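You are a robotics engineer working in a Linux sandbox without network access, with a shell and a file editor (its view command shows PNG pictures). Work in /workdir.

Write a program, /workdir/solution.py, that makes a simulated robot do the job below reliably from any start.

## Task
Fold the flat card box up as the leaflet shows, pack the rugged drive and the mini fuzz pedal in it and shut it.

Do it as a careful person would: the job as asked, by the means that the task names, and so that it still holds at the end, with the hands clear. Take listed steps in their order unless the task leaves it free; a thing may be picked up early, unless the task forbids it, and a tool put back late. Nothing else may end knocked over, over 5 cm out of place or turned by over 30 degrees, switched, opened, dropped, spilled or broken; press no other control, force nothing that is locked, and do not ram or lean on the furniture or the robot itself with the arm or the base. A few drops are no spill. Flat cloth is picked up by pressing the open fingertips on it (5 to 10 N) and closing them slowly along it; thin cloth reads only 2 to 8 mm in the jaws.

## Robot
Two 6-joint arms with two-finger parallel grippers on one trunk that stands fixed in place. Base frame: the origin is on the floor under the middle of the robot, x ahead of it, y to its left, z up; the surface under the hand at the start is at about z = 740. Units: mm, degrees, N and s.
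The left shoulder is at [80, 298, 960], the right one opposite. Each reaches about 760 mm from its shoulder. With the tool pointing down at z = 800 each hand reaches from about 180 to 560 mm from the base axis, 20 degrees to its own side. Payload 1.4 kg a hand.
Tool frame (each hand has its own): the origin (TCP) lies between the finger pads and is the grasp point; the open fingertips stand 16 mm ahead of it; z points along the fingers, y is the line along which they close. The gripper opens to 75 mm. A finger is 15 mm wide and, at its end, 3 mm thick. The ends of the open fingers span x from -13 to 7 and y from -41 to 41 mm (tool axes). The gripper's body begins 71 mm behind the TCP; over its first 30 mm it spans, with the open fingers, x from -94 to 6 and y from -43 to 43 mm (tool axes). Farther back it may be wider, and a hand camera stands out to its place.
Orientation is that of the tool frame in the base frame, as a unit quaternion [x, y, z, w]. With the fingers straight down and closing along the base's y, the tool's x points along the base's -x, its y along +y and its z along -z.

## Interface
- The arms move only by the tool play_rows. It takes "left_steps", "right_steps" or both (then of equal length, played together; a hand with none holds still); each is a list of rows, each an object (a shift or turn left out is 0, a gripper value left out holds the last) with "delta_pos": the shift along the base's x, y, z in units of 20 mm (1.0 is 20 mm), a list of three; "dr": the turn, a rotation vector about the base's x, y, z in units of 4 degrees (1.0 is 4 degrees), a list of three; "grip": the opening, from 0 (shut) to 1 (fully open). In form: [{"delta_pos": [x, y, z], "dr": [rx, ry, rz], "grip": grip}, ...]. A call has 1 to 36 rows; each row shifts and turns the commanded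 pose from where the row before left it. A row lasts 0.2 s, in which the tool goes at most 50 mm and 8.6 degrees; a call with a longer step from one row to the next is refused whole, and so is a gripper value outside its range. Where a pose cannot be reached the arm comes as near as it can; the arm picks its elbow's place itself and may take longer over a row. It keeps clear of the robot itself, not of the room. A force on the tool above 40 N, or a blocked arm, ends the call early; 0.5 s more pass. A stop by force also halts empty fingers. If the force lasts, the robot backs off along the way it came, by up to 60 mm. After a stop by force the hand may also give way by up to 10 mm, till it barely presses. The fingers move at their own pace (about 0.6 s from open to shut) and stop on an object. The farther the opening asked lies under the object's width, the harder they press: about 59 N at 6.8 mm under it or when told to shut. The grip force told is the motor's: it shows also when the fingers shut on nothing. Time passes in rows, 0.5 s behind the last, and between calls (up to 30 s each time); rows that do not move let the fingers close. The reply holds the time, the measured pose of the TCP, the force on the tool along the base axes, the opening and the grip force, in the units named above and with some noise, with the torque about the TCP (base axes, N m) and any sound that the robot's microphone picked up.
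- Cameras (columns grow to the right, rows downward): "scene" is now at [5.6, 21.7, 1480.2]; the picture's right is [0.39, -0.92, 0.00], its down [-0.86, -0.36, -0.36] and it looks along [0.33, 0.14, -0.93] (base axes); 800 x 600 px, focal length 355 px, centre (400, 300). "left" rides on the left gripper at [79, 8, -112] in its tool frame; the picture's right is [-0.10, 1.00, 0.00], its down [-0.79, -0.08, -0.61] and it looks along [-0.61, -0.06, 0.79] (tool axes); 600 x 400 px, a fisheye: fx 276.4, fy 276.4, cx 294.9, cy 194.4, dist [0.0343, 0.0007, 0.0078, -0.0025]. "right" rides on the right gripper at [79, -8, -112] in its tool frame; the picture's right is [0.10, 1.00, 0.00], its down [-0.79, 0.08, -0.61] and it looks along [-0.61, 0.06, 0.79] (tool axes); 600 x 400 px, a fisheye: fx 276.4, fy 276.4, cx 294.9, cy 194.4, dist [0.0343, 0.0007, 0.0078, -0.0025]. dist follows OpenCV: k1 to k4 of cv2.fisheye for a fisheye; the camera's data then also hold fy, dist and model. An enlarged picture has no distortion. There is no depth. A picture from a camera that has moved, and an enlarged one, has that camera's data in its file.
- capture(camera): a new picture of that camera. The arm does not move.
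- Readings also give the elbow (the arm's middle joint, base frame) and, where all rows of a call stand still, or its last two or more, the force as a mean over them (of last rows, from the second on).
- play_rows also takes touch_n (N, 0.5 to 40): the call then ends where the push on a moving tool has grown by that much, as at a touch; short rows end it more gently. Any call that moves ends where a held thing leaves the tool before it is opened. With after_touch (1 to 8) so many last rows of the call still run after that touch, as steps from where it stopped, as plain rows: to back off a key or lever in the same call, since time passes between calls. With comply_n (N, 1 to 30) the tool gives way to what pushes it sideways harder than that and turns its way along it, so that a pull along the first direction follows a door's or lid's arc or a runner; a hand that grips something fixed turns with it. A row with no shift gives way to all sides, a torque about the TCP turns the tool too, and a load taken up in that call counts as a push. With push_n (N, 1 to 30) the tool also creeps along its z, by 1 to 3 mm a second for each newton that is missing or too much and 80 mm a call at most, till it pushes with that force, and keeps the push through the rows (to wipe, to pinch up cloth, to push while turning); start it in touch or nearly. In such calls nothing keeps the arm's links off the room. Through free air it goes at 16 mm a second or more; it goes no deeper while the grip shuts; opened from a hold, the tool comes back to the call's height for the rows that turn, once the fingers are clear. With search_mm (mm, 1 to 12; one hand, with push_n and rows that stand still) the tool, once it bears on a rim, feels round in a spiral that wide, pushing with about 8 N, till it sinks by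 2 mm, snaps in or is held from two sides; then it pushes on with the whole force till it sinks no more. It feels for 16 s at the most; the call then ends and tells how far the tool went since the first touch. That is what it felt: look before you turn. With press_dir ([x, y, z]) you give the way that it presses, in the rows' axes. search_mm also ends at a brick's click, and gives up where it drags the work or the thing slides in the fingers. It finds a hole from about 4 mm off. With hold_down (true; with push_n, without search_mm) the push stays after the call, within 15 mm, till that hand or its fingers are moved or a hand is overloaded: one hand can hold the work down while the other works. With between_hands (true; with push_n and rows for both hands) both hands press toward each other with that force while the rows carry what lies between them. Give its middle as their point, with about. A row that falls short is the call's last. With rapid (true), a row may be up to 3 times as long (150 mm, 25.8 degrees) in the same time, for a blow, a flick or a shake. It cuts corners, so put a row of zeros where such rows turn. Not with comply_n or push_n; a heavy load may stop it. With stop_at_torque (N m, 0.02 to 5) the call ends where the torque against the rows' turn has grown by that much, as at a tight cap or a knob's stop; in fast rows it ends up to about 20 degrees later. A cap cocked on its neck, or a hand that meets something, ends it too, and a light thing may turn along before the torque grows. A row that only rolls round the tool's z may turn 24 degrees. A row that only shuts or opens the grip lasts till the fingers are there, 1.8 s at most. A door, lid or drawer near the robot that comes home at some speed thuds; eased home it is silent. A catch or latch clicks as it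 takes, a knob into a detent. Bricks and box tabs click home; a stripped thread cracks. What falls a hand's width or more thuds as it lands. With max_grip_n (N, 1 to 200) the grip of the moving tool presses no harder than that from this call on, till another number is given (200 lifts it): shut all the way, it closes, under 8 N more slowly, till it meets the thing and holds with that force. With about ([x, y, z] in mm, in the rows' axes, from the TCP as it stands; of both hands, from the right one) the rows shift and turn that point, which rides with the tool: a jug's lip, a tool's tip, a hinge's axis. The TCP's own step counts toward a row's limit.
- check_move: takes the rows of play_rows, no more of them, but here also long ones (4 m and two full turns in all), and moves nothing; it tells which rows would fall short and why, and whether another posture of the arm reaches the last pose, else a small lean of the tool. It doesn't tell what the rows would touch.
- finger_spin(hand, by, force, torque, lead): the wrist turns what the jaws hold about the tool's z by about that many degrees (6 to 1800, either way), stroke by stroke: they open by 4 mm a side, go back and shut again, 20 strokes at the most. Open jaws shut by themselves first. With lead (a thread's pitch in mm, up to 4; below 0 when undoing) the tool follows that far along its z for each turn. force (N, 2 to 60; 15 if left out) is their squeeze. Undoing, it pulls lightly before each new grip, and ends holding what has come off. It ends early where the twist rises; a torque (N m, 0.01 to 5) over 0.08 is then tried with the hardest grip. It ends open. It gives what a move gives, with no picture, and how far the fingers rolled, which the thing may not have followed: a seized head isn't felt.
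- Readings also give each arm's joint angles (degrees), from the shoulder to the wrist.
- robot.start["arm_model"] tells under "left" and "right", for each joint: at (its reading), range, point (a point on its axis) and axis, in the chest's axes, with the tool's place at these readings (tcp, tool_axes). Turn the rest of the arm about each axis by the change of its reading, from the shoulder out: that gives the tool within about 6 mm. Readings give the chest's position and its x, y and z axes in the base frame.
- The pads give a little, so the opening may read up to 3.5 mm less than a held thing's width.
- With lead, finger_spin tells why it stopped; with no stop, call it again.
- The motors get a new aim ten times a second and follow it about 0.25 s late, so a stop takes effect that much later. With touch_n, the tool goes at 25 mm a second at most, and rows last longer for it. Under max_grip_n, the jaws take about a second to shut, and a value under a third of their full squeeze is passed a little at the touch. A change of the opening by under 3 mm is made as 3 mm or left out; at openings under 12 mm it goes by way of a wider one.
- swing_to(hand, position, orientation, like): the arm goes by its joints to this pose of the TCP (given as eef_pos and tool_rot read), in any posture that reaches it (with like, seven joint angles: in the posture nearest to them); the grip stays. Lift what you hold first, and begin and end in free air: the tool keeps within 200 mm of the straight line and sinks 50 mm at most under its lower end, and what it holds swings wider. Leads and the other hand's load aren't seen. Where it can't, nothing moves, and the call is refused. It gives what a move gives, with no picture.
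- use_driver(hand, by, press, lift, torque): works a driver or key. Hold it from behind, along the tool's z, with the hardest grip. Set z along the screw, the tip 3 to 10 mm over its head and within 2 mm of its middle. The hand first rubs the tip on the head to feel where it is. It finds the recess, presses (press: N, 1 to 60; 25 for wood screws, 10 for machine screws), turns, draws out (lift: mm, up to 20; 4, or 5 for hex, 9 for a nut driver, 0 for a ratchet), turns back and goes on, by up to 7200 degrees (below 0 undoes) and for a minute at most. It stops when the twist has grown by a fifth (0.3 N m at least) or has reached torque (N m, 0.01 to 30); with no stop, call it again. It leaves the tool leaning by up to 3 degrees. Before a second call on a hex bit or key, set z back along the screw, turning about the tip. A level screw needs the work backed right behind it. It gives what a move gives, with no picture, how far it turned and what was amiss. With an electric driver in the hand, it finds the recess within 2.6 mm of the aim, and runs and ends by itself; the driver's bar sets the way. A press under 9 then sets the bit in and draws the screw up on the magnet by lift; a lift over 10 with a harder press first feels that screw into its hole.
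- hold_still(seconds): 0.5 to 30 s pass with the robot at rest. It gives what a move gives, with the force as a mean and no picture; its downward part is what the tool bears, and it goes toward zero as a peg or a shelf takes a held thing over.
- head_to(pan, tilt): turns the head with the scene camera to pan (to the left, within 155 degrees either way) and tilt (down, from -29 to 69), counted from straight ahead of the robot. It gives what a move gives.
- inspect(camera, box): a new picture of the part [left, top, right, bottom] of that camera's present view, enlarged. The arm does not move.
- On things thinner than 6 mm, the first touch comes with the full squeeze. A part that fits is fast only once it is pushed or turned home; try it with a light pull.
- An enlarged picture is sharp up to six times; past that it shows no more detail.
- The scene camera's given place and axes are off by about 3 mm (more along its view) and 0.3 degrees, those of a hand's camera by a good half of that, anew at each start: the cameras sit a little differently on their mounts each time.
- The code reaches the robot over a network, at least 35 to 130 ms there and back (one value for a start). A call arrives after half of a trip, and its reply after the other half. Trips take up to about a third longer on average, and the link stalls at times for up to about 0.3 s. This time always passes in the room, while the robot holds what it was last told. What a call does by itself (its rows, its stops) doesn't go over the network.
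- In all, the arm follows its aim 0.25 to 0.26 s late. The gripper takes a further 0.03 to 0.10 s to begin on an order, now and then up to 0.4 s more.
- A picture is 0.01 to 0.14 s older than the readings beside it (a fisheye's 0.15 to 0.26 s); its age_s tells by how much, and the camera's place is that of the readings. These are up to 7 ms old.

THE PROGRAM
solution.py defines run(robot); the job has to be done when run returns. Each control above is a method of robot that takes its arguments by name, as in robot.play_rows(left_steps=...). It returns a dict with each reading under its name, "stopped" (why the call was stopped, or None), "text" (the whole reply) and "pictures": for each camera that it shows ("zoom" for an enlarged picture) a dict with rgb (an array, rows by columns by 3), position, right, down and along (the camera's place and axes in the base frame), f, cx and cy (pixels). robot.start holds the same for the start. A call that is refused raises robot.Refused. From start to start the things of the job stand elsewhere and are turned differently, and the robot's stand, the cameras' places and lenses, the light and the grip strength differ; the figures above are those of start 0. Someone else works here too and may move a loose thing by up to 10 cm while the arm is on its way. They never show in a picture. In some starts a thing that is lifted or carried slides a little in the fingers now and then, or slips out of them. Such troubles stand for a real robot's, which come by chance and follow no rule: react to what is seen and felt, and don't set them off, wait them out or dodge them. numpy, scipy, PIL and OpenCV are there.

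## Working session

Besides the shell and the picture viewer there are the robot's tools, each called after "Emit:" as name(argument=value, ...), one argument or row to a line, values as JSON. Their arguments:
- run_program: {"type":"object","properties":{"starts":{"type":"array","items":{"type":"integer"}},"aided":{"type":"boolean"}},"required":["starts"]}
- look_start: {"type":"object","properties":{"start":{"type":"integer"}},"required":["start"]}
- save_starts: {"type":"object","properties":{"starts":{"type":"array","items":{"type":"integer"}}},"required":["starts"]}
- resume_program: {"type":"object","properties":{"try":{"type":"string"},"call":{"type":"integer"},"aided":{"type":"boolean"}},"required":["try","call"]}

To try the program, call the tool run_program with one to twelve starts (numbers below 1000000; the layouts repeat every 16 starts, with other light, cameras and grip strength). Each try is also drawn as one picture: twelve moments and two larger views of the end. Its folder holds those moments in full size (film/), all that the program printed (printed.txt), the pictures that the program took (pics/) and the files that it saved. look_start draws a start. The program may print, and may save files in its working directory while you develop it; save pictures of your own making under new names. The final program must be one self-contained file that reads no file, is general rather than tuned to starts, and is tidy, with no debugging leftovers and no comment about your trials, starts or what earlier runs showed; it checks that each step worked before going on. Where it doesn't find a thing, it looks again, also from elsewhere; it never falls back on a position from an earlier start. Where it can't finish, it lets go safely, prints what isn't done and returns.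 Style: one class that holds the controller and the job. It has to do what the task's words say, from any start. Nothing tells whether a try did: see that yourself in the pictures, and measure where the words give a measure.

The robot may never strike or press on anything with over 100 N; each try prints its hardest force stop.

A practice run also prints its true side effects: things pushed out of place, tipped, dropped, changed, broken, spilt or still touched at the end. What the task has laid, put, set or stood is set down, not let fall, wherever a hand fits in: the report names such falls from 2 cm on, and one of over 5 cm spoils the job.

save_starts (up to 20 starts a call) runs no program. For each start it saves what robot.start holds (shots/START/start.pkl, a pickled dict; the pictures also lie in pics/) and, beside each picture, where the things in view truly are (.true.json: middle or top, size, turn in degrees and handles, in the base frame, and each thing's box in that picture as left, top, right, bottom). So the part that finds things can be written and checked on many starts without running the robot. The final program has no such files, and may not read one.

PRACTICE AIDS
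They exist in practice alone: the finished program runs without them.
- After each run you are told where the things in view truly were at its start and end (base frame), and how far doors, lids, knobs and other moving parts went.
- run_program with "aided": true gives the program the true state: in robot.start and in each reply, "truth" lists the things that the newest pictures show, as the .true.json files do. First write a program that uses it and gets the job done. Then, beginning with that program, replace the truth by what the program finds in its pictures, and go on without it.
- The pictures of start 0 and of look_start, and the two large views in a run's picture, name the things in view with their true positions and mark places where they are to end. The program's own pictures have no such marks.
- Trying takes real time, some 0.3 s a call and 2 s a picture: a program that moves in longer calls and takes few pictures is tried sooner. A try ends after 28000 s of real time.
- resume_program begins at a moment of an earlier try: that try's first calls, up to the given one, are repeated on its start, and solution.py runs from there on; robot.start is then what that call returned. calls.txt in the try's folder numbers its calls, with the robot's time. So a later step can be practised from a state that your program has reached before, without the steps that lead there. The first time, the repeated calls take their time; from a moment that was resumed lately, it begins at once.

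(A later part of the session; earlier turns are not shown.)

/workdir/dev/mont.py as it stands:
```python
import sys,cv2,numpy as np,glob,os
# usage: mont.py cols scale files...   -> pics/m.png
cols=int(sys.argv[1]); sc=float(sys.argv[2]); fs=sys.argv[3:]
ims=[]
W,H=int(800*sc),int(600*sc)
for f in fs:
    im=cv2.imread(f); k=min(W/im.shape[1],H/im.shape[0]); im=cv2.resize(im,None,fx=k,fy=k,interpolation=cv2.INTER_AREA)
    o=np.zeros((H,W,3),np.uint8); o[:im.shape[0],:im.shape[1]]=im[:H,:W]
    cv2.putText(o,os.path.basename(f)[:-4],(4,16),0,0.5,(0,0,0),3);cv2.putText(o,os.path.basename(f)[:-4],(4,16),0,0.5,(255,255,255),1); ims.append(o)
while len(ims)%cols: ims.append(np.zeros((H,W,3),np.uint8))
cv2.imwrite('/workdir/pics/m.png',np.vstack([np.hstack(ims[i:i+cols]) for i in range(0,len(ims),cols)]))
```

```bash
cd /workdir && ls && ls dev
```

```text
dev
pics
runs
shots
solution.py
start0
a_math.py
b_card.py
box0.py
c_ctrl.py
cal4.pkl
d_job.py
e1.py
e2.py
e3.py
e4.py
e5.py
e6.py
e7.py
e8.py
lib0.py
mk.py
mont.py
show.sh
t1.py
t2.py
t3.py
t4.py
t5.py
t6.py
t7.py
t8.py
z_dev.py
```

```bash
cd /workdir/dev && cat a_math.py b_card.py c_ctrl.py
```

```text
import cv2
import numpy as np
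from scipy.ndimage import gaussian_filter1d, map_coordinates
from scipy.optimize import least_squares
from scipy.spatial.transform import Rotation

TABLE = 740.0
CARD = 3.0
HANDS = ('left', 'right')
SIGN = {'left': 1, 'right': -1}
OTHER = {'left': 'right', 'right': 'left'}
UP = np.array([0.0, 0.0, 1.0])
DOWN = np.diag([-1.0, 1.0, -1.0])
MIRROR = np.diag([1.0, -1.0, 1.0])

# The arm: six joints in degrees, the right arm being the mirror image of the left one.
JOINT_LOW = np.array([-148.0, -88, 2, -88, 2, -118])
JOINT_HIGH = np.array([173.0, 118, 175, 88, 178, 118])
STIFFNESS = np.array([80.0, 80, 80, 10, 10, 10])
BACKLASH = np.array([0.18, 0.07, 0.0, 0.14, 0.15, 0.14])
WRIST_TO_TCP = np.array([44.0, 0.0, 166.3])
TCP_TO_TIP = np.array([-3.0, 0.0, 16.0])


def turn(vector):
    """Rotation matrix of a rotation vector in degrees."""
    return cv2.Rodrigues(np.radians(np.asarray(vector, float)))[0]


def turn_of(matrix):
    return Rotation.from_matrix(matrix).as_rotvec(degrees=True)


def rx(angle):
    return turn([angle, 0, 0])


def ry(angle):
    return turn([0, angle, 0])


def rz(angle):
    return turn([0, 0, angle])


def cosd(angle):
    return np.cos(np.radians(angle))


def sind(angle):
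    return np.sin(np.radians(angle))


def atand(y, x):
    return np.degrees(np.arctan2(y, x))


def wrap(angle, period=360):
    return (angle + period / 2) % period - period / 2


def links(hand, q):
    """Shoulder, elbow, the two wrist points and the TCP, and the tool's axes."""
    axes = rz(-q[0])
    points = [np.array([60.0, 300.0, 960.0]) + axes @ [20, 0, 0]]
    for angle, link in ((q[1], [0, 0, 264]), (q[2] - 90, [245, 0, 60]), (q[3] - 90, [0, 0, -74])):
        axes = axes @ ry(angle)
        points.append(points[-1] + axes @ link)
    axes = axes @ rx(q[4] - 90) @ rz(q[5]) @ DOWN
    points = np.array(points + [points[-1] + axes @ WRIST_TO_TCP])
    if hand == 'right':
        return points @ MIRROR, MIRROR @ axes @ MIRROR
    return points, axes


def forward(hand, q):
    points, axes = links(hand, q)
    return points[-1], axes


def inverse(hand, tcp, axes):
    """Joint angles for a TCP pose; NaN where the arm is too short."""
    if hand == 'right':
        tcp, axes = MIRROR @ tcp, MIRROR @ axes @ MIRROR
    wrist = tcp - axes @ WRIST_TO_TCP - [60, 300, 960]
    swing = -atand(wrist[1], wrist[0])
    m = rz(swing) @ axes @ DOWN
    pitch, roll, spin = atand(m[0, 2], m[2, 2]), atand(-m[1, 2], np.hypot(m[1, 0], m[1, 1])), atand(m[1, 0], m[1, 1])
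    x, _, z = rz(swing) @ wrist - [20, 0, 0] + ry(pitch) @ [0, 0, 74]
    reach, upper, fore = np.hypot(x, z), 264.0, np.hypot(245, 60)
    if not 30 < reach < upper + fore:
        return np.full(6, np.nan)
    lift = atand(x, z) - np.degrees(np.arccos((upper**2 + reach**2 - fore**2) / (2 * upper * reach)))
    bend = 180 + atand(60, 245) - np.degrees(np.arccos((upper**2 + fore**2 - reach**2) / (2 * upper * fore)))
    return np.array([swing, lift, bend, pitch - lift - bend + 180, roll + 90, spin])


def jacobian(hand, q):
    """Millimetres of the fingertip for each degree of a joint."""
    def tip(angles):
        tcp, axes = forward(hand, angles)
        return tcp + axes @ TCP_TO_TIP
    here = tip(q)
    return np.array([(tip(q + step) - here) / 0.01 for step in 0.01 * np.eye(6)]).T


def friction(q):
    """Degrees by which the joints trail their commands; the shoulder's grows with the weight that it bears."""
    points, axes = links('left', np.r_[0, q[1:]])
    x = points[:, 0] - points[0, 0]
    load = 9.81e-3 * (1.47 * x[1] / 2 + 0.98 * (x[1] + x[2]) / 2 + 0.87 * x[3] + 0.7 * (x[3] + 75 * axes[0, 2]))
    return np.array([0.41, 0.5 + 0.125 * abs(load), 1.1, 1.3, 1.0, 0.85])


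def project(camera, points):
    """Pixel indices of points in the base frame."""
    x, y, z = np.moveaxis((np.asarray(points, float) - camera['position']) @ camera['axes'], -1, 0)
    if camera.get('model') == 'fisheye':
        radius = np.hypot(x, y) + 1e-9
        angle = np.minimum(np.arctan2(radius, z), 1.6)
        scale = angle * np.polyval(np.r_[camera['dist'][::-1], 1], angle**2) / radius
    else:
        scale = 1 / np.maximum(z, 1.0)
    return np.stack([camera['cx'] - 0.5 + camera['f'] * x * scale,
                     camera['cy'] - 0.5 + camera.get('fy', camera['f']) * y * scale], -1)


def sample(image, pixels, outside=0.0):
    return map_coordinates(image, [pixels[..., 1], pixels[..., 0]], order=1, cval=outside)


# The blank, in the box's frame: x from the floor's middle toward the lid, y to the left, z up.
def both_sides(half):
    return half + [(x, -y) for x, y in half[::-1]]


def blank_panels():
    """name: (parent, point on the crease, axis of the crease, outline)."""
    panels = {
        'floor': (None, None, None, both_sides([(66.6, 91.4), (-66.6, 91.4)])),
        'front': ('floor', (-66.6, 0), (0, 1), both_sides([(-66.6, 93.4), (-110.5, 93.4)])),
        'top': ('front', (-109.8, 0), (0, 1), both_sides([(-110.5, 89.5), (-116.4, 89.5)])),
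        'inner': ('top', (-116.4, 0), (0, 1), both_sides(
            [(-116.4, 89.3), (-157.7, 86.4), (-157.7, 68), (-160.7, 66), (-160.7, 35), (-157.7, 33)])),
        'back': ('floor', (66.6, 0), (0, -1), both_sides([(110.5, 92), (66.6, 92)])),
        'lid': ('back', (109.6, 0), (0, -1), both_sides([(233.6, 88), (110.5, 88)])),
        'flap': ('lid', (232.6, 0), (0, -1), both_sides([(268.6, 72), (233.6, 83)])),
    }
    for hand, s in SIGN.items():
        def own(outline):
            return [(x, s * y) for x, y in outline[::s]]
        panels[hand + ' side'] = ('floor', (0, s * 91.4), (s, 0), own(
            [(64, 91.4), (64, 135), (-64, 135), (-64, 91.4)]))
        panels[hand + ' front ear'] = (hand + ' side', (-63.1, 0), (0, 1), own(
            [(-64, 95), (-64, 133.4), (-99.5, 133.4), (-119.3, 123), (-119.3, 95)]))
        panels[hand + ' back ear'] = (hand + ' side', (63.1, 0), (0, -1), own(
            [(115, 95), (115, 123), (94.5, 133.4), (64, 133.4), (64, 95)]))
        panels[hand + ' wing'] = ('lid', (0, s * 87.1), (s, 0), own(
            [(227.5, 87.1), (214, 122.6), (156, 122.6), (145, 118), (134, 112), (124.5, 104), (118.5, 95),
             (116.5, 87.1)]))
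    return panels


PANELS = blank_panels()


def blank_rim():
    """Points along the flat blank's outline that have open table beside them, and their outward normals."""
    outlines = [np.float32(panel[3]) for panel in PANELS.values()]
    points, normals = [], []
    for outline in outlines:
        for a, b in zip(np.roll(outline, 1, 0), outline):
            length = np.linalg.norm(b - a)
            along = (b - a) / length
            normal = np.array([along[1], -along[0]])
            for run in np.arange(2.5, length - 2, 4):
                point = a + run * along
                if all(cv2.pointPolygonTest(other, (point + gap * normal).tolist(), False) < 0
                       for other in outlines for gap in (1, 5, 9)):
                    points.append([*point, 0])
                    normals.append([*normal, 0])
    return np.array(points), np.array(normals)


RIM, RIM_NORMALS = blank_rim()


def lean(tilt, toward, spin=0):
    """Tool axes: spun about the vertical, then tilted so that the fingers point toward that heading."""
    return rz(toward) @ ry(-tilt) @ rz(spin - toward) @ DOWN


class BoxPacker:
    def __init__(self, robot):
        self.robot = robot
        self.now = robot.start
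        self.heard = ''
        self.aim = {hand: self.read_pose(hand) for hand in HANDS}
        self.opening = {hand: 75.0 for hand in HANDS}
        self.push = {hand: np.zeros(3) for hand in HANDS}
        self.planned = {}
        self.way = {hand: np.zeros(6) for hand in HANDS}
        self.drag = {hand: np.ones(6) for hand in HANDS}
        self.doubt = {hand: np.diag([0.3] * 3 + [0.01] * 3 + [0.1**2] * 6) for hand in HANDS}
        self.eased = {hand: True for hand in HANDS}
        self.errors = {hand: np.zeros(15) for hand in HANDS}
        self.sightings = {hand: [] for hand in HANDS}
        self.scene_shift = np.zeros(3)
        self.overview = None
        self.box = None
        self.folds = {name: 0.0 for name in PANELS if name != 'floor'}

    # ---- readings

    def call(self, name, **arguments):
        reply = getattr(self.robot, name)(**arguments)
        if 'left_eef_pos' in reply:
            self.now = reply
        return reply

    def read_pose(self, hand):
        return np.array(self.now[hand + '_eef_pos']), Rotation.from_quat(self.now[hand + '_tool_rot']).as_matrix()

    def joints(self, hand):
        told = np.delete(self.now[hand + '_joint angles'], 2)
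        fine = inverse(hand, *self.read_pose(hand))
        return fine if np.all(abs(fine - told) < 1) else told

    def true_tcp(self, hand, q, way, errors):
        tcp, axes = forward(hand, q + errors[:6] - BACKLASH * way)
        return tcp + errors[6:9], axes

    def tip(self, hand):
        """Where the point between the fingertips truly is, and the tool's axes."""
        tcp, axes = self.true_tcp(hand, self.joints(hand), self.way[hand], self.errors[hand])
        return tcp + axes @ TCP_TO_TIP, axes

    def joints_for(self, hand, tip, axes):
        errors = self.errors[hand]
        return inverse(hand, tip - axes @ TCP_TO_TIP - errors[6:9], axes) - errors[:6]

    def reaches(self, hand, tip, axes, margin=3):
        q = self.joints_for(hand, tip, axes)
        return bool(np.all(q > JOINT_LOW + margin) and np.all(q < JOINT_HIGH - margin) and q[2] > 22 + 2 * margin)

    def bearing(self, hand, at):
        return atand(at[1] - SIGN[hand] * 300, at[0] - 60)

    def leaning(self, hand, points, least=0):
        """The tool leaning along the arm just enough to reach all these points."""
        bearing = self.bearing(hand, np.mean(points, 0))
        for tilt in range(least, 51, 5):
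            axes = lean(tilt, bearing, bearing)
            if all(self.reaches(hand, point, axes, 7) for point in points):
                return axes
        return None

    # ---- motion

    def lead(self, hand, q, way, push):
        """How far each joint's command must lie ahead of it to overcome its friction and to give the push."""
        ahead = friction(q) * self.drag[hand] * way
        if push.any():
            ahead += np.degrees(np.degrees(jacobian(hand, q).T @ push) / 1000 / STIFFNESS)
        return ahead

    def learn(self, hand, wanted, way):
        """Kalman update of the commanded pose and the joints' friction from where a free move ended."""
        q = self.joints(hand)
        tcp, axes = forward(hand, q)
        ahead = [forward(hand, q + step) for step in 0.01 * np.eye(6)]
        rates = np.array([np.r_[at - tcp, turn_of(turned @ axes.T)] for at, turned in ahead]).T / 0.01
        slid = abs(way) == 1
        model = np.c_[np.linalg.inv(rates), -np.diag(friction(q) * way)][slid]
        noise = np.diag(np.array([0.12, 0.2, 0.25, 0.3, 0.2, 0.2])[slid]**2)
        gain = self.doubt[hand] @ model.T @ np.linalg.inv(model @ self.doubt[hand] @ model.T + noise)
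        change = gain @ np.clip(q - wanted, -2.5, 2.5)[slid]
        self.doubt[hand] -= gain @ model @ self.doubt[hand]
        self.aim[hand] = self.aim[hand][0] + change[:3], turn(change[3:6]) @ self.aim[hand][1]
        self.drag[hand] += change[6:]

    def move(self, speed=40, spin=25, free=False, by_joints=False, options=None, **paths):
        """Take the hands through their waypoints together; speed and spin are in mm and degrees a second.

        A waypoint holds any of: at (fingertip), axes, gap (opening, mm) and push (force, N)."""
        paths = {hand: path if isinstance(path, list) else [path] for hand, path in paths.items()}
        state, track = {}, {hand: [] for hand in paths}
        for hand in paths:
            at, axes = self.planned[hand][:2] if self.push[hand].any() else self.tip(hand)
            state[hand] = dict(at=at, axes=axes, gap=self.opening[hand], push=self.push[hand])
        for k in range(max(map(len, paths.values()))):
            goals = {hand: {**state[hand], **(path[k] if k < len(path) else {})} for hand, path in paths.items()}
            seconds = 0
            for hand, goal in goals.items():
                seconds = max(seconds, np.linalg.norm(goal['at'] - state[hand]['at']) / speed, goal.pop('seconds', 0),
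                              np.linalg.norm(turn_of(goal['axes'] @ state[hand]['axes'].T)) / spin,
                              abs(goal['gap'] - state[hand]['gap']) / 100,
                              np.linalg.norm(goal['push'] - state[hand]['push']) / 25)
            count = max(1, int(np.ceil(seconds / 0.2 - 0.2)))
            for hand, goal in goals.items():
                old = state[hand]
                swing = turn_of(goal['axes'] @ old['axes'].T)
                ends = [self.joints_for(hand, end['at'], end['axes']) for end in (old, goal)]
                for part in np.arange(1, count + 1) / count:
                    at, gap, push = (old[key] + part * (goal[key] - old[key]) for key in ('at', 'gap', 'push'))
                    q = (ends[0] + part * (ends[1] - ends[0]) if by_joints
                         else self.joints_for(hand, at, turn(part * swing) @ old['axes']))
                    if not (np.all(q > JOINT_LOW - 2) and np.all(q < JOINT_HIGH + 2)):
                        raise RuntimeError(f'the {hand} hand does not reach {np.round(at)} {q}')
                    track[hand].append((q, gap, push))
            state = goals
        for steps in track.values():
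            steps += steps[-1:] * (2 if speed > 80 else 1 if free else 0)
        reply = self.play(track, free, options or {})
        for hand, goal in state.items():
            self.planned[hand] = goal['at'], goal['axes'], track[hand][-1][0]
        return reply

    def play(self, track, free, options):
        """Send joint tracks as rows, each joint led by its friction. An idle arm is eased into its friction."""
        commands, ends = {}, {}
        count = max(map(len, track.values()))
        for hand in HANDS:
            q = self.joints(hand)
            if hand in track:
                slack, way = self.way[hand], np.zeros(6)
                last = q - BACKLASH * slack
                if self.push[hand].any():
                    last, way = self.planned[hand][2], slack * (not self.eased[hand])
                commands[hand] = []
                for q, gap, push in track[hand]:
                    way, slack = (np.clip(old + (q - last) / 0.08, -1, 1) for old in (way, slack))
                    last, motor = q, q + BACKLASH * slack
                    commands[hand].append((motor + self.lead(hand, q, way, push), gap))
                ends[hand] = motor, way
                self.way[hand], self.push[hand], self.eased[hand] = slack, push, False
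            elif not self.eased[hand]:
                commands[hand] = [(q + self.lead(hand, q, np.zeros(6), self.push[hand]), self.opening[hand])] * count
                self.eased[hand] = True
        rows = {hand: [] for hand in commands}
        for k in range(count):
            steps = {}
            for hand in commands:
                tcp, axes = forward(hand, np.clip(commands[hand][k][0], JOINT_LOW + 0.5, JOINT_HIGH - 0.5))
                steps[hand] = tcp - self.aim[hand][0], turn_of(axes @ self.aim[hand][1].T)
                self.aim[hand] = tcp, axes
            parts = 1 + int(max(max(np.linalg.norm(shift) / 49, np.linalg.norm(swing) / 8.5)
                                for shift, swing in steps.values()))
            for hand, (shift, swing) in steps.items():
                row = dict(delta_pos=(shift / parts / 20).tolist(), dr=(swing / parts / 4).tolist())
                gap = commands[hand][k][1]
                if gap != self.opening[hand]:
                    row['grip'], self.opening[hand] = float(np.clip(gap / 75, 0, 1)), gap
                rows[hand] += [row] * parts
        for first in range(0, max(map(len, rows.values())), 36):
            reply = self.call('play_rows', **{hand + '_steps': rows[hand][first:first + 36] for hand in rows}, **options)
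            if reply['stopped']:
                for hand in rows:
                    self.aim[hand] = self.read_pose(hand)
                    self.doubt[hand] += np.diag([30.0] * 3 + [1.0] * 3 + [0] * 6)
                return reply
        for hand in rows:
            self.doubt[hand] += np.diag([0.15] * 3 + [0.001] * 3 + [0] * 6)
            if free and hand in ends:
                self.learn(hand, *ends[hand])
        return reply

    def go(self, hand, at, axes, gap=None, speed=60, spin=30, by_joints=False, within=None):
        """Move through free air; with within, correct until the fingertip is that near."""
        point = dict(at=np.asarray(at, float), axes=axes, gap=self.opening[hand] if gap is None else gap,
                     push=np.zeros(3))
        self.move(speed, spin, True, by_joints, **{hand: dict(point)})
        for _ in range(3 if within else 0):
            if np.linalg.norm(self.tip(hand)[0] - at) < within:
                break
            self.move(speed, spin, True, **{hand: dict(point, seconds=0.4)})

    def park(self, *hands):
        self.move(200, 40, True, True, **{hand: dict(at=np.array([250.0, SIGN[hand] * 380, 960]), axes=DOWN)
                                          for hand in hands})

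    # ---- the box's frame

    def on_box(self, x, y, z=0.0):
        return np.array([*self.box[:2], TABLE]) + rz(self.box[2]) @ [x, y, z]

    def in_box(self, point):
        return (np.asarray(point) - [*self.box[:2], TABLE]) @ rz(self.box[2])

    # ---- pictures

    def picture(self, reply, name):
        camera = dict(reply['pictures'][name])
        u, _, v = np.linalg.svd(np.array([camera['right'], camera['down'], camera['along']]).T)
        camera.update(axes=u @ v, position=np.array(camera['position'], float))
        rgb = camera['rgb'].astype(np.float32)
        camera['light'] = rgb.mean(-1)
        camera['warmth'] = (rgb[..., 0] - rgb[..., 2]) / (camera['light'] + 15)
        return camera

    def look(self, at=None, span=300):
        """A picture from the head: the whole view, or an enlarged one span mm high round a point."""
        if at is None:
            camera = self.overview = self.picture(self.call('capture', camera='scene'), 'scene')
        else:
            view = self.overview
            half = np.clip(span / 2 * view['f'] / ((at - view['position']) @ view['axes'][:, 2]), 50, 290)
            half = np.array([half * 4 / 3, half])
            middle = np.clip(project(view, at), half, [800, 600] - half)
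            frame = [int(value) for value in (*(middle - half), *(middle + half))]
            camera = self.picture(self.call('inspect', camera='scene', box=frame), 'zoom')
        return dict(camera, position=camera['position'] + self.scene_shift)

    def fit_rim(self, camera, place, count, radii):
        """Fit count numbers, with which place(numbers, points) puts the flat blank into the picture."""
        numbers = np.zeros(count)
        for radius in radii:
            here = place(numbers, RIM)
            facing = ((camera['position'] - here) * (place(numbers, RIM + RIM_NORMALS) - here)).sum(1) > 0
            rim = RIM + np.where(facing, 0, CARD)[:, None] * UP
            pixels = project(camera, place(numbers, rim))
            along = project(camera, place(numbers, rim + np.cross(UP, RIM_NORMALS))) - pixels
            normals = along[:, ::-1] * [-1, 1] / (np.linalg.norm(along, axis=1)[:, None] + 1e-9)
            steps = np.arange(-radius - 3, radius + 3.1, 0.5)
            lines = pixels[:, None] + normals[:, None] * steps[:, None]
            drop = np.nan_to_num(-gaussian_filter1d(sample(camera['warmth'], lines, np.nan), 1.5, axis=1, order=1))
            drop *= np.roll(sample(camera['light'], lines), -5, 1) > 50
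            best = drop[:, 6:-6].argmax(1) + 6
            before, peak, after = (drop[np.arange(len(best)), best + k] for k in (-1, 0, 1))
            found = (peak > 0.025) & (peak > before) & (peak > after)
            if found.sum() < 40:
                return None
            offset = steps[best] + 0.25 * (before - after) / (before - 2 * peak + after - 1e-9)
            edges, normals, rim = (pixels + normals * offset[:, None])[found], normals[found], rim[found]
            fit = least_squares(
                lambda x: np.r_[((project(camera, place(x, rim)) - edges) * normals).sum(1), 0.02 * x],
                numbers, loss='cauchy', f_scale=radius / 8)
            numbers = fit.x
        return numbers, int((abs(fit.fun[:-count]) < 0.8).sum()), np.linalg.inv(fit.jac.T @ fit.jac)

    def refine_blank(self, with_height=False):
        camera = self.look(self.on_box(50, 0), 560)
        box = self.box

        def place(x, points):
            return points @ rz(box[2] + x[2]).T + [box[0] + x[0], box[1] + x[1], TABLE + x[3:].sum()]
        fit = self.fit_rim(camera, place, 4 if with_height else 3, (24, 14, 8, 4, 4))
        if fit is None or fit[1] < 110:
            return False
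        self.box = box + fit[0][:3]
        self.scene_shift[2] -= fit[0][3:].sum()
        return True

    def hand_view(self, hand):
        """A picture from a hand, placed where that camera truly is as far as the arm's errors are known."""
        camera = self.picture(self.call('capture', camera=hand), hand)
        tcp, axes = forward(hand, self.joints(hand))
        camera['arm'] = self.joints(hand), self.way[hand].copy(), (camera['position'] - tcp) @ axes, axes.T @ camera['axes']
        camera['position'], camera['axes'] = self.camera_pose(hand, camera['arm'], self.errors[hand])
        return camera

    def camera_pose(self, hand, arm, errors):
        q, way, mount, mount_axes = arm
        tcp, axes = self.true_tcp(hand, q, way, errors)
        return tcp + axes @ (mount + errors[9:12]), axes @ turn(errors[12:]) @ mount_axes

    def sight_blank(self, hand):
        """Learn the arm's errors from where its camera sees the flat blank."""
        camera = self.hand_view(hand)
        eye, origin, heading = camera['position'], self.on_box(0, 0), rz(self.box[2])
        first = np.zeros(3)
        if len(self.sightings[hand]) < 2:
            warmth = cv2.GaussianBlur(np.clip(camera['warmth'], 0, 0.7), (0, 0), 3)
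            inner, outer = ((RIM[::2] + side * RIM_NORMALS[::2]) @ heading.T + origin - eye for side in (-9, 9))
            grid = np.stack(np.meshgrid(*[np.arange(-8, 8.1, 2)] * 3), -1).reshape(-1, 3)
            first = max(grid, key=lambda x: np.nansum(sample(warmth, project(camera, inner @ turn(x) + eye), np.nan)
                                                      - sample(warmth, project(camera, outer @ turn(x) + eye), np.nan)))

        def place(x, points):
            return (points @ heading.T + origin - eye - x[:3]) @ turn(first + x[3:]) + eye
        fit = self.fit_rim(camera, place, 6, (20, 14, 9, 6, 4, 4))
        if fit is None or fit[1] < 70:
            return False
        x, _, spread = fit
        weight = np.linalg.cholesky(np.linalg.inv(spread + np.diag([0.6**2] * 3 + [0.17**2] * 3))).T
        self.sightings[hand].append((camera['arm'], eye + x[:3], turn(first + x[3:]) @ camera['axes'], weight))
        usual = np.array([1, 1.5, 1.5, 4, 4, 4, 6, 6, 2, 1.7, 1.7, 1.7, 0.2, 0.2, 0.2])

        def misfit(errors):
            parts = [errors / usual]
            for arm, position, axes, weight in self.sightings[hand]:
                at, model_axes = self.camera_pose(hand, arm, errors)
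                parts.append(weight @ np.r_[position - at, turn_of(axes @ model_axes.T)])
            return np.concatenate(parts)
        self.errors[hand] = least_squares(misfit, self.errors[hand], loss='soft_l1', f_scale=2).x
        self.note('sight', hand, fit[1], x, first)
        return True

    def calibrate(self, hand):
        s = SIGN[hand]
        for x, y, z, tilt, roll, spin in ((0, 70, 130, 20, 0, 0), (20, 70, 80, 25, -25, 80), (-20, 90, 60, 10, -20, 30),
                                          (40, 20, 70, 40, 0, 0), (40, 60, 70, 20, 20, -30), (0, 0, 80, 30, 15, -80),
                                          (-50, 40, 70, 10, -15, -40), (60, 60, 70, 30, 10, 60)):
            at = self.on_box(x, s * y, z)
            bearing = atand(at[1] - s * 300, at[0] - 60)
            for more in (0, 10, 20, 30):
                axes = rz(bearing) @ ry(-tilt - more) @ rx(s * roll) @ rz(s * spin) @ DOWN
                if tilt + more <= 50 and self.reaches(hand, at, axes, 8):
                    self.go(hand, at, axes, 0, 150, 40, by_joints=True)
                    self.call('hold_still', seconds=0.5)
                    self.sight_blank(hand)
                    break
```

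```bash
cd /workdir/dev && cat d_job.py z_dev.py mk.py show.sh e8.py
```

```text
    # ---- the job

    def drag_blank(self, goal):
        """Press on the flat blank with both hands and slide it to the goal pose."""
        start = self.box.copy()
        count = int(max(np.linalg.norm((goal - start)[:2]) / 20, abs(goal[2] - start[2]) / 8)) + 1
        poses = np.linspace(start, goal, count + 1)
        tracks, axes = {}, {}
        for hand in HANDS:
            tracks[hand] = [np.array([*pose[:2], TABLE]) + rz(pose[2]) @ [0, SIGN[hand] * 108, CARD] for pose in poses]
            axes[hand] = self.leaning(hand, tracks[hand], 15)
        self.move(150, 40, True, True, **{hand: dict(at=tracks[hand][0] + 50 * UP, axes=axes[hand], gap=0) for hand in HANDS})
        self.move(50, 25, True, **{hand: dict(at=tracks[hand][0] + 6 * UP, axes=axes[hand]) for hand in HANDS})
        paths = {}
        for hand, track in tracks.items():
            paths[hand] = [dict(at=track[0], axes=axes[hand], push=-8 * UP)]
            for last, at in zip(track, track[1:]):
                paths[hand].append(dict(at=at, push=3.5 * (at - last) / (np.linalg.norm(at - last) + 1) - 8 * UP))
            paths[hand] += [dict(seconds=0.4), dict(push=-3 * UP), dict(at=track[-1] + 40 * UP, push=0 * UP)]
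        self.move(30, **paths)

import pickle, base64, traceback, zlib
np.set_printoptions(precision=1, suppress=True, linewidth=220)
SHORT={'left side':'ls','right side':'rs','left front ear':'lf','right front ear':'rf','left back ear':'lb','right back ear':'rb','front wall':'F','wall top':'T','inner wall':'I','back wall':'B','lid':'L','lid flap':'fl','left lid wing':'lw','right lid wing':'rw'}
class Dev(BoxPacker):
    def __init__(self, robot):
        super().__init__(robot)
        self.n=0; self.truth={t['name']:t for t in robot.start.get('truth') or []}; self.states={}; self.shots=[]
        self.out=open('log.txt','w')
        if STATE:
            self.__dict__.update(pickle.loads(zlib.decompress(base64.b64decode(STATE))))
    def note(self,*a):
        print(self.n,*[round(x,1) if isinstance(x,float) else x for x in a],file=self.out,flush=True)
    def dump(self):
        d={k:v for k,v in self.__dict__.items() if k not in('robot','now','out','states','shots')}
        if d['overview']: d['overview']={k:v for k,v in d['overview'].items() if np.ndim(v)<2 or k=='axes'}
        return pickle.dumps(d)
    def mark(self,name):
        self.states[name]=(self.n,self.dump()); pickle.dump(self.states,open('states.pkl','wb')); self.note('=== MARK',name,'t',self.now['t'])
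    def call(self,name,**kw):
        r=super().call(name,**kw); self.n+=1
        if r['stopped']: self.note('STOPPED',r['stopped'])
        extra=[l for l in r['text'].split('\n') if not l.startswith(('t:','left_','right_','left joints','right joints','chest','head pan','taken','stops so far','stopped in')) and 'times; it has' not in l]
        if extra: self.note('TEXT',extra)
        if r.get('pictures'):
            self.seen={t['name']:t for t in r.get('truth') or []}; self.truth.update(self.seen)
            for k,c in r['pictures'].items():
                self.shots.append(dict(n=self.n,cam=k,truth=self.seen,now={a:b for a,b in self.now.items() if a not in('pictures','truth','text')},state=self.dump()))
            pickle.dump(self.shots,open('shots.pkl','wb'))
        return r
    def move(self,*a,**kw):
        r=super().move(*a,**kw)
        if VERBOSE:
            for h in HANDS:
                if h in kw:
                    w=[x for x in (kw[h] if isinstance(kw[h],list) else [kw[h]]) if 'at' in x]
                    p=self.tip(h)[0]; B=rz(self.box[2]) if self.box is not None else np.eye(3)
                    self.note('  ',h[0],self.in_box(p) if self.box is not None else p,'err',(p-w[-1]['at'])@B if w else '','F',np.array(r[h+'_ft_force'])@B,'w',r[h+'_gripper_width'])
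        return r
    def tell(self):
        b=self.seen.get('flat card box')
        return ' '.join(f"{SHORT[k[14:]]}={t['now']:.0f}" for k,t in sorted(self.seen.items()) if k[14:] in SHORT and abs(t.get('now',0))>.5)+(f" box={[int(x) for x in b['centre']]},{b['yaw']+90:.0f},t{b['tilt']}" if b else '')
    def snap(self,label='',at=(0,0,20),span=330,cam=None,box=None):
        if cam and box: self.call('inspect',camera=cam,box=box)
        elif cam: self.call('capture',camera=cam)
        else: self.look(self.on_box(*at),span)
        self.note('SNAP',label,self.tell())

def run(robot):
    d=Dev(robot)
    try: experiment(d)
    except Exception: d.note(traceback.format_exc()); print('EXC')
    d.mark('end')
# mk.py experiment.py [run mark] : builds solution.py; prints the call number to resume from
import sys,pickle,base64,glob,zlib
src=''.join(open(f).read() for f in sorted(glob.glob('/workdir/dev/[a-z]_*.py')))
st=''
if len(sys.argv)>2:
    n,s=pickle.load(open(glob.glob(f'/workdir/runs/{sys.argv[2]}*')[0]+'/states.pkl','rb'))[sys.argv[3]]; st=base64.b64encode(zlib.compress(s)).decode(); print('resume call',n)
open('/workdir/solution.py','w').write(src+f'\nSTATE={st!r}\nVERBOSE=True\n'+open(sys.argv[1]).read())
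#!/bin/bash
# show.sh [n pictures] [cols] [scale] [start]: log after the first mark + montage of the last n pictures
cd /workdir; d=$(ls -d runs/*${4:+_start$4} | tail -1); echo $d $(date +%H:%M); grep -v ' sight ' $d/log.txt | tail -${L:-70}
python3 dev/mont.py ${2:-3} ${3:-0.6} $(ls $d/pics/*.png | tail -${1:-6})
def experiment(d):
    global VERBOSE
    VERBOSE=False
    t=d.truth['flat card box']; d.box=np.array([*t['centre'][:2],t['yaw']+90])
    d.call('head_to',pan=10,tilt=62); d.park(*HANDS); d.look()
    d.note(d.refine_blank(True),d.box,d.scene_shift)
    for h in HANDS:
        d.calibrate(h); d.note(d.errors[h],d.drag[h]); d.park(h)
    d.note(d.refine_blank(),d.box); t=d.truth['flat card box']; d.off=d.box-np.array([*t['centre'][:2],t['yaw']+90])
    d.mark('cal'); VERBOSE=True
    goal=np.array([385,85,0.])
    for k in range(3):
        d.drag_blank(goal); d.park(*HANDS); d.look(); t=d.truth['flat card box']; d.box=np.array([*t['centre'][:2],t['yaw']+90])+d.off
        d.note(d.refine_blank(),d.box)
        if np.all(abs(d.box-goal)<[8,8,3]): break
    d.mark('placed')
```

```bash
cd /workdir && ls runs | tail -30; ls runs/022_start12 runs/022_start12/pics | head -60; cat runs/022_start12/log.txt | tail -30; ls start0 start0/pics; ls shots/0 shots/0/pics; cat shots/0/pics/000_scene.true.json | head -c 6000
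```

```text
002_start0
003_start11
004_start11
004_start13
004_start9
005_start2
006_start10
006_start7
007_start2
008_start2
009_start2
010_start2
011_start2
012_start2
013_start2
014_start2
015_start2
016_start2
017_start2
018_start2
019_start2
020_start2
021_start2
022_start12
022_start13
runs/022_start12:
calls.txt
film
film.png
log.txt
pics
printed.txt
shots.pkl
solution.py
states.pkl

runs/022_start12/pics:
000_left.json
000_left.png
000_right.json
000_right.png
000_scene.json
000_scene.png
003_scene.json
003_scene.png
004_zoom.json
004_zoom.png
007_left.json
007_left.png
011_left.json
011_left.png
014_left.json
014_left.png
018_left.json
018_left.png
021_left.json
021_left.png
025_left.json
025_left.png
028_left.json
028_left.png
032_left.json
032_left.png
037_right.json
037_right.png
041_right.json
041_right.png
044_right.json
044_right.png
048_right.json
048_right.png
051_right.json
051_right.png
055_right.json
055_right.png
059_right.json
059_right.png
063_right.json
063_right.png
065_zoom.json
065_zoom.png
072_scene.json
072_scene.png
073_zoom.json
073_zoom.png
35 sight right 166 [ 0.8  0.2  1.  -0.3  0.1 -0.2] [0. 0. 0.]
38 sight right 157 [ 3.2 -0.9  0.2 -0.3  0.1  0.3] [0. 0. 0.]
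41 sight right 185 [ 0.8 -0.6 -0.5 -0.1  0.1  0.2] [0. 0. 0.]
44 sight right 165 [ 0.6 -0.3 -0.4 -0.1  0.2 -0.1] [0. 0. 0.]
47 sight right 126 [ 0.1  3.2 -0.9 -0.4  0.2  0.4] [0. 0. 0.]
50 sight right 150 [-0.9 -0.8  1.1 -0.4  0.1 -0.2] [0. 0. 0.]
53 sight right 167 [-1.3  0.3  0.7  0.1 -0.1 -0.1] [0. 0. 0.]
53 [-0.1  0.4 -0.1  0.4 -0.   2.7  1.7  0.5 -0.3 -0.3  0.1 -0.4 -0.  -0.1  0. ] [0.9 1.  0.9 0.9 0.9 1.1]
55 True [438.8  25.5   0.4]
55 === MARK cal t 77.6
56    l [ -1.9 108.   50.3] err [-1.9 -0.  -2.7] F [-8.3  4.1  1.2] w 0.0
56    r [  -5.  -105.5   50.4] err [-5.   2.5 -2.6] F [-8.8 -5.2  1.5] w 0.0
57    l [ -1.7 108.6   7.4] err [-1.7  0.6 -1.6] F [ 1.1 -1.1  4.2] w 0.0
57    r [  -1.9 -109.1    7.9] err [-1.9 -1.1 -1.1] F [-0.7  1.1  3.5] w 0.0
58    l [-54.9 167.5  43.3] err [-2.2 -0.3  0.3] F [-0.4 -0.9 -6. ] w 0.0
58    r [-52.5 -52.2  41.7] err [ 1.6 -4.1 -1.3] F [ 0.6 -0.8 -5.5] w 0.0
59    l [-188.4  357.3  219.9] err [-1.8  1.7 -0.1] F [ 1.  -1.2 -5.1] w 0.0
59    r [-193.1 -404.   220. ] err [-1.7  0.4  0. ] F [ 6.8 -0.5  3.1] w 0.0
61 True [393.6  75.5   0.1]
62    l [ -1.1 109.3  52. ] err [-1.1  1.3 -1. ] F [0.9 1.6 4. ] w 0.0
62    r [  -3.1 -106.8   52.6] err [-3.1  1.2 -0.4] F [-6.7 -6.9  1.7] w 0.0
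63    l [ -1.2 108.9   9.2] err [-1.2  0.9  0.2] F [1.4 0.8 4. ] w 0.0
63    r [  -1.6 -110.4    7.1] err [-1.6 -2.4 -1.9] F [-0.1  0.9  4.6] w 0.0
64    l [ -7.7 115.6  43.3] err [ 0.7 -1.9  0.3] F [-1.3 -1.5 -4.8] w 0.0
64    r [  -5.  -103.8   41.7] err [ 3.8 -5.3 -1.3] F [ 1.5  0.3 -6.1] w 0.0
65    l [-141.7  304.7  220.9] err [ 1.4 -0.1  0.9] F [ 1.4 -0.7 -4.4] w 0.0
65    r [-144.5 -455.   220.7] err [-0.1  0.2  0.7] F [ 6.6 -0.7  2.3] w 0.0
67 True [390.4  79.1  -0. ]
67 === MARK placed t 104.7
67 === MARK end t 104.7
start0:
pics

start0/pics:
000_left.json
000_left.png
000_right.json
000_right.png
000_scene.json
000_scene.png
shots/0:
pics
start.pkl

shots/0/pics:
000_left.json
000_left.png
000_left.true.json
000_right.json
000_right.png
000_right.true.json
000_scene.json
000_scene.png
000_scene.true.json
{"time_s": 0.0, "things": [{"name": "flat card box", "centre": [375.0, 165.0, 741.0], "size": [183.0, 133.0, 3.0], "yaw": -29.0, "tilt": 0, "foot_top_z": [740.0, 743.0], "box": [355, 217, 452, 301]}, {"name": "rugged drive", "centre": [485.0, -73.0, 749.0], "size": [54.0, 96.0, 18.0], "yaw": -58.0, "tilt": 0, "foot_top_z": [740.0, 758.0], "box": [500, 232, 534, 273]}, {"name": "flat card box inside", "top": [376.0, 167.0, 743.0], "size": [156.0, 96.0], "yaw": -29.0}, {"name": "mini fuzz pedal", "centre": [333.0, -60.0, 756.0], "size": [40.0, 92.0, 33.0], "yaw": -179.0, "tilt": 0, "foot_top_z": [740.0, 773.0], "box": [468, 290, 515, 323]}, {"name": "cleaner bottle cap", "centre": [241.0, -320.0, 748.0], "size": [21.0, 21.0, 17.0], "yaw": 90.0, "tilt": 0, "foot_top_z": [740.0, 757.0], "box": [595, 388, 609, 400]}, {"name": "caddy", "centre": [364.0, -500.0, 766.0], "size": [228.0, 276.0, 52.0], "yaw": -90.0, "tilt": 0, "foot_top_z": [740.0, 792.0], "box": [632,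 290, 769, 464]}, {"name": "flat card box left back ear", "centre": [318.0, 296.0, 741.0], "handles": [[334.0, 308.0, 741.0]], "moves": "turns", "axis": [0.88, -0.48, 0.0], "pivot": [305.0, 275.0, 741.0], "now": 0.0, "shut_open": [90.0, 0.0], "box": [332, 245, 354, 269]}, {"name": "flat card box left side", "centre": [276.0, 220.0, 741.0], "moves": "turns", "axis": [0.48, 0.88, 0.0], "pivot": [295.0, 209.0, 741.0], "now": 0.0, "shut_open": [90.0, 0.0], "box": [340, 260, 389, 311]}, {"name": "flat card box back wall", "centre": [417.0, 243.0, 741.0], "moves": "turns", "axis": [0.88, -0.48, 0.0], "pivot": [407.0, 224.0, 741.0], "now": -0.0, "shut_open": [90.0, 0.0], "box": [344, 205, 415, 259]}, {"name": "flat card box left lid wing", "centre": [368.0, 367.0, 741.0], "handles": [[363.0, 381.0, 741.0]], "moves": "turns", "axis": [0.48, 0.88, 0.0], "pivot": [381.0, 357.0, 741.0], "now": 0.0, "shut_open": [90.0, 0.0], "box": [309, 213, 344, 245]}, {"name": "duster", "centre": [386.0, -244.0, 756.0], "corners": [[311.0, -143.0, 746.0], [302.0, -337.0, 741.0], [487.0, -292.0, 759.0], [469.0, -192.0, 746.0]], "top_z": 793.0, "own_corners": [[372.0, -128.0, 742.0], [313.0, -217.0, 741.0], [302.0, -337.0, 741.0], [454.0, -250.0, 741.0]], "lies_open": 0.29, "box": [523, 274, 640, 369]}, {"name": "head cleaner bottle", "centre": [495.0, -335.0, 780.0], "size": [30.0, 30.0, 80.0], "yaw": -90.0, "tilt": 0, "foot_top_z": [740.0, 820.0], "box": [622, 272, 655, 296]}, {"name": "flat card box lid", "centre": [457.0, 316.0, 741.0], "moves": "turns", "axis": [0.88, -0.48, 0.0], "pivot": [427.0, 261.0, 741.0], "now": 0.0, "shut_open": [90.0, 0.0], "box": [316, 175, 403, 245]}, {"name": "flat card box left front ear", "centre": [232.0, 140.0, 741.0], "handles": [[230.0, 118.0, 741.0]], "moves":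 "turns", "axis": [-0.88, 0.48, 0.0], "pivot": [245.0, 164.0, 741.0], "now": -0.0, "shut_open": [90.0, 0.0], "box": [375, 300, 403, 327]}, {"name": "flat card box front wall", "centre": [333.0, 88.0, 741.0], "moves": "turns", "axis": [-0.88, 0.48, 0.0], "pivot": [343.0, 107.0, 741.0], "now": -0.0, "shut_open": [90.0, 0.0], "box": [390, 255, 465, 315]}, {"name": "flat card box lid flap", "centre": [495.0, 385.0, 741.0], "handles": [[499.0, 393.0, 741.0]], "moves": "turns", "axis": [0.88, -0.48, 0.0], "pivot": [486.0, 369.0, 741.0], "now": 0.0, "shut_open": [90.0, 0.0], "box": [314, 172, 371, 209]}]}
```

View /workdir/start0/pics/000_scene.png

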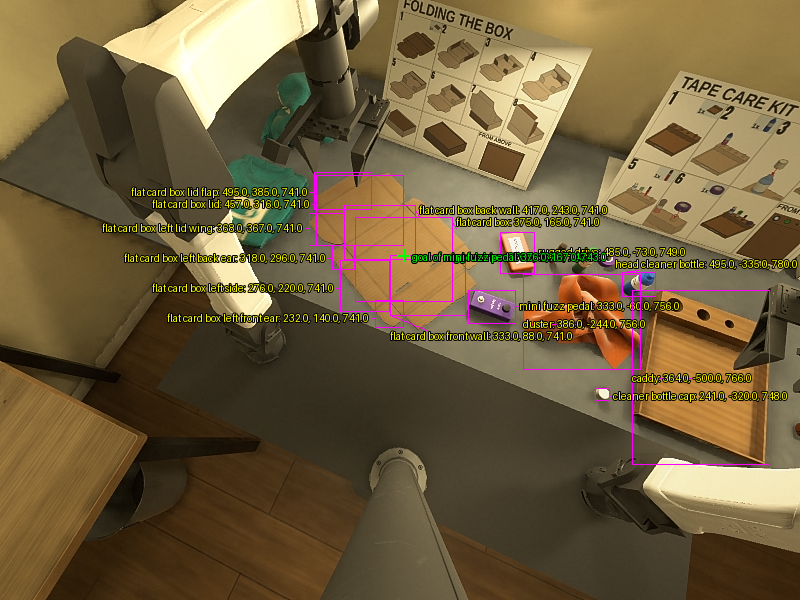

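```bash
cd /workdir && ls pics; ls runs/00[12]*/pics | head -40; python3 dev/mont.py 2 1.0 runs/022_start12/pics/072_scene.png runs/022_start12/pics/073_zoom.png
```

```text
m.png
m2.png
ov0.png
ov1.png
ov2.png
ov3.png
000_left.json
000_left.png
000_right.json
000_right.png
000_scene.json
000_scene.png
001_zoom.json
001_zoom.png
003_scene.json
003_scene.png
005_zoom.json
005_zoom.png
006_zoom.json
006_zoom.png
007_zoom.json
007_zoom.png
008_zoom.json
008_zoom.png
009_zoom.json
009_zoom.png
010_zoom.json
010_zoom.png
```

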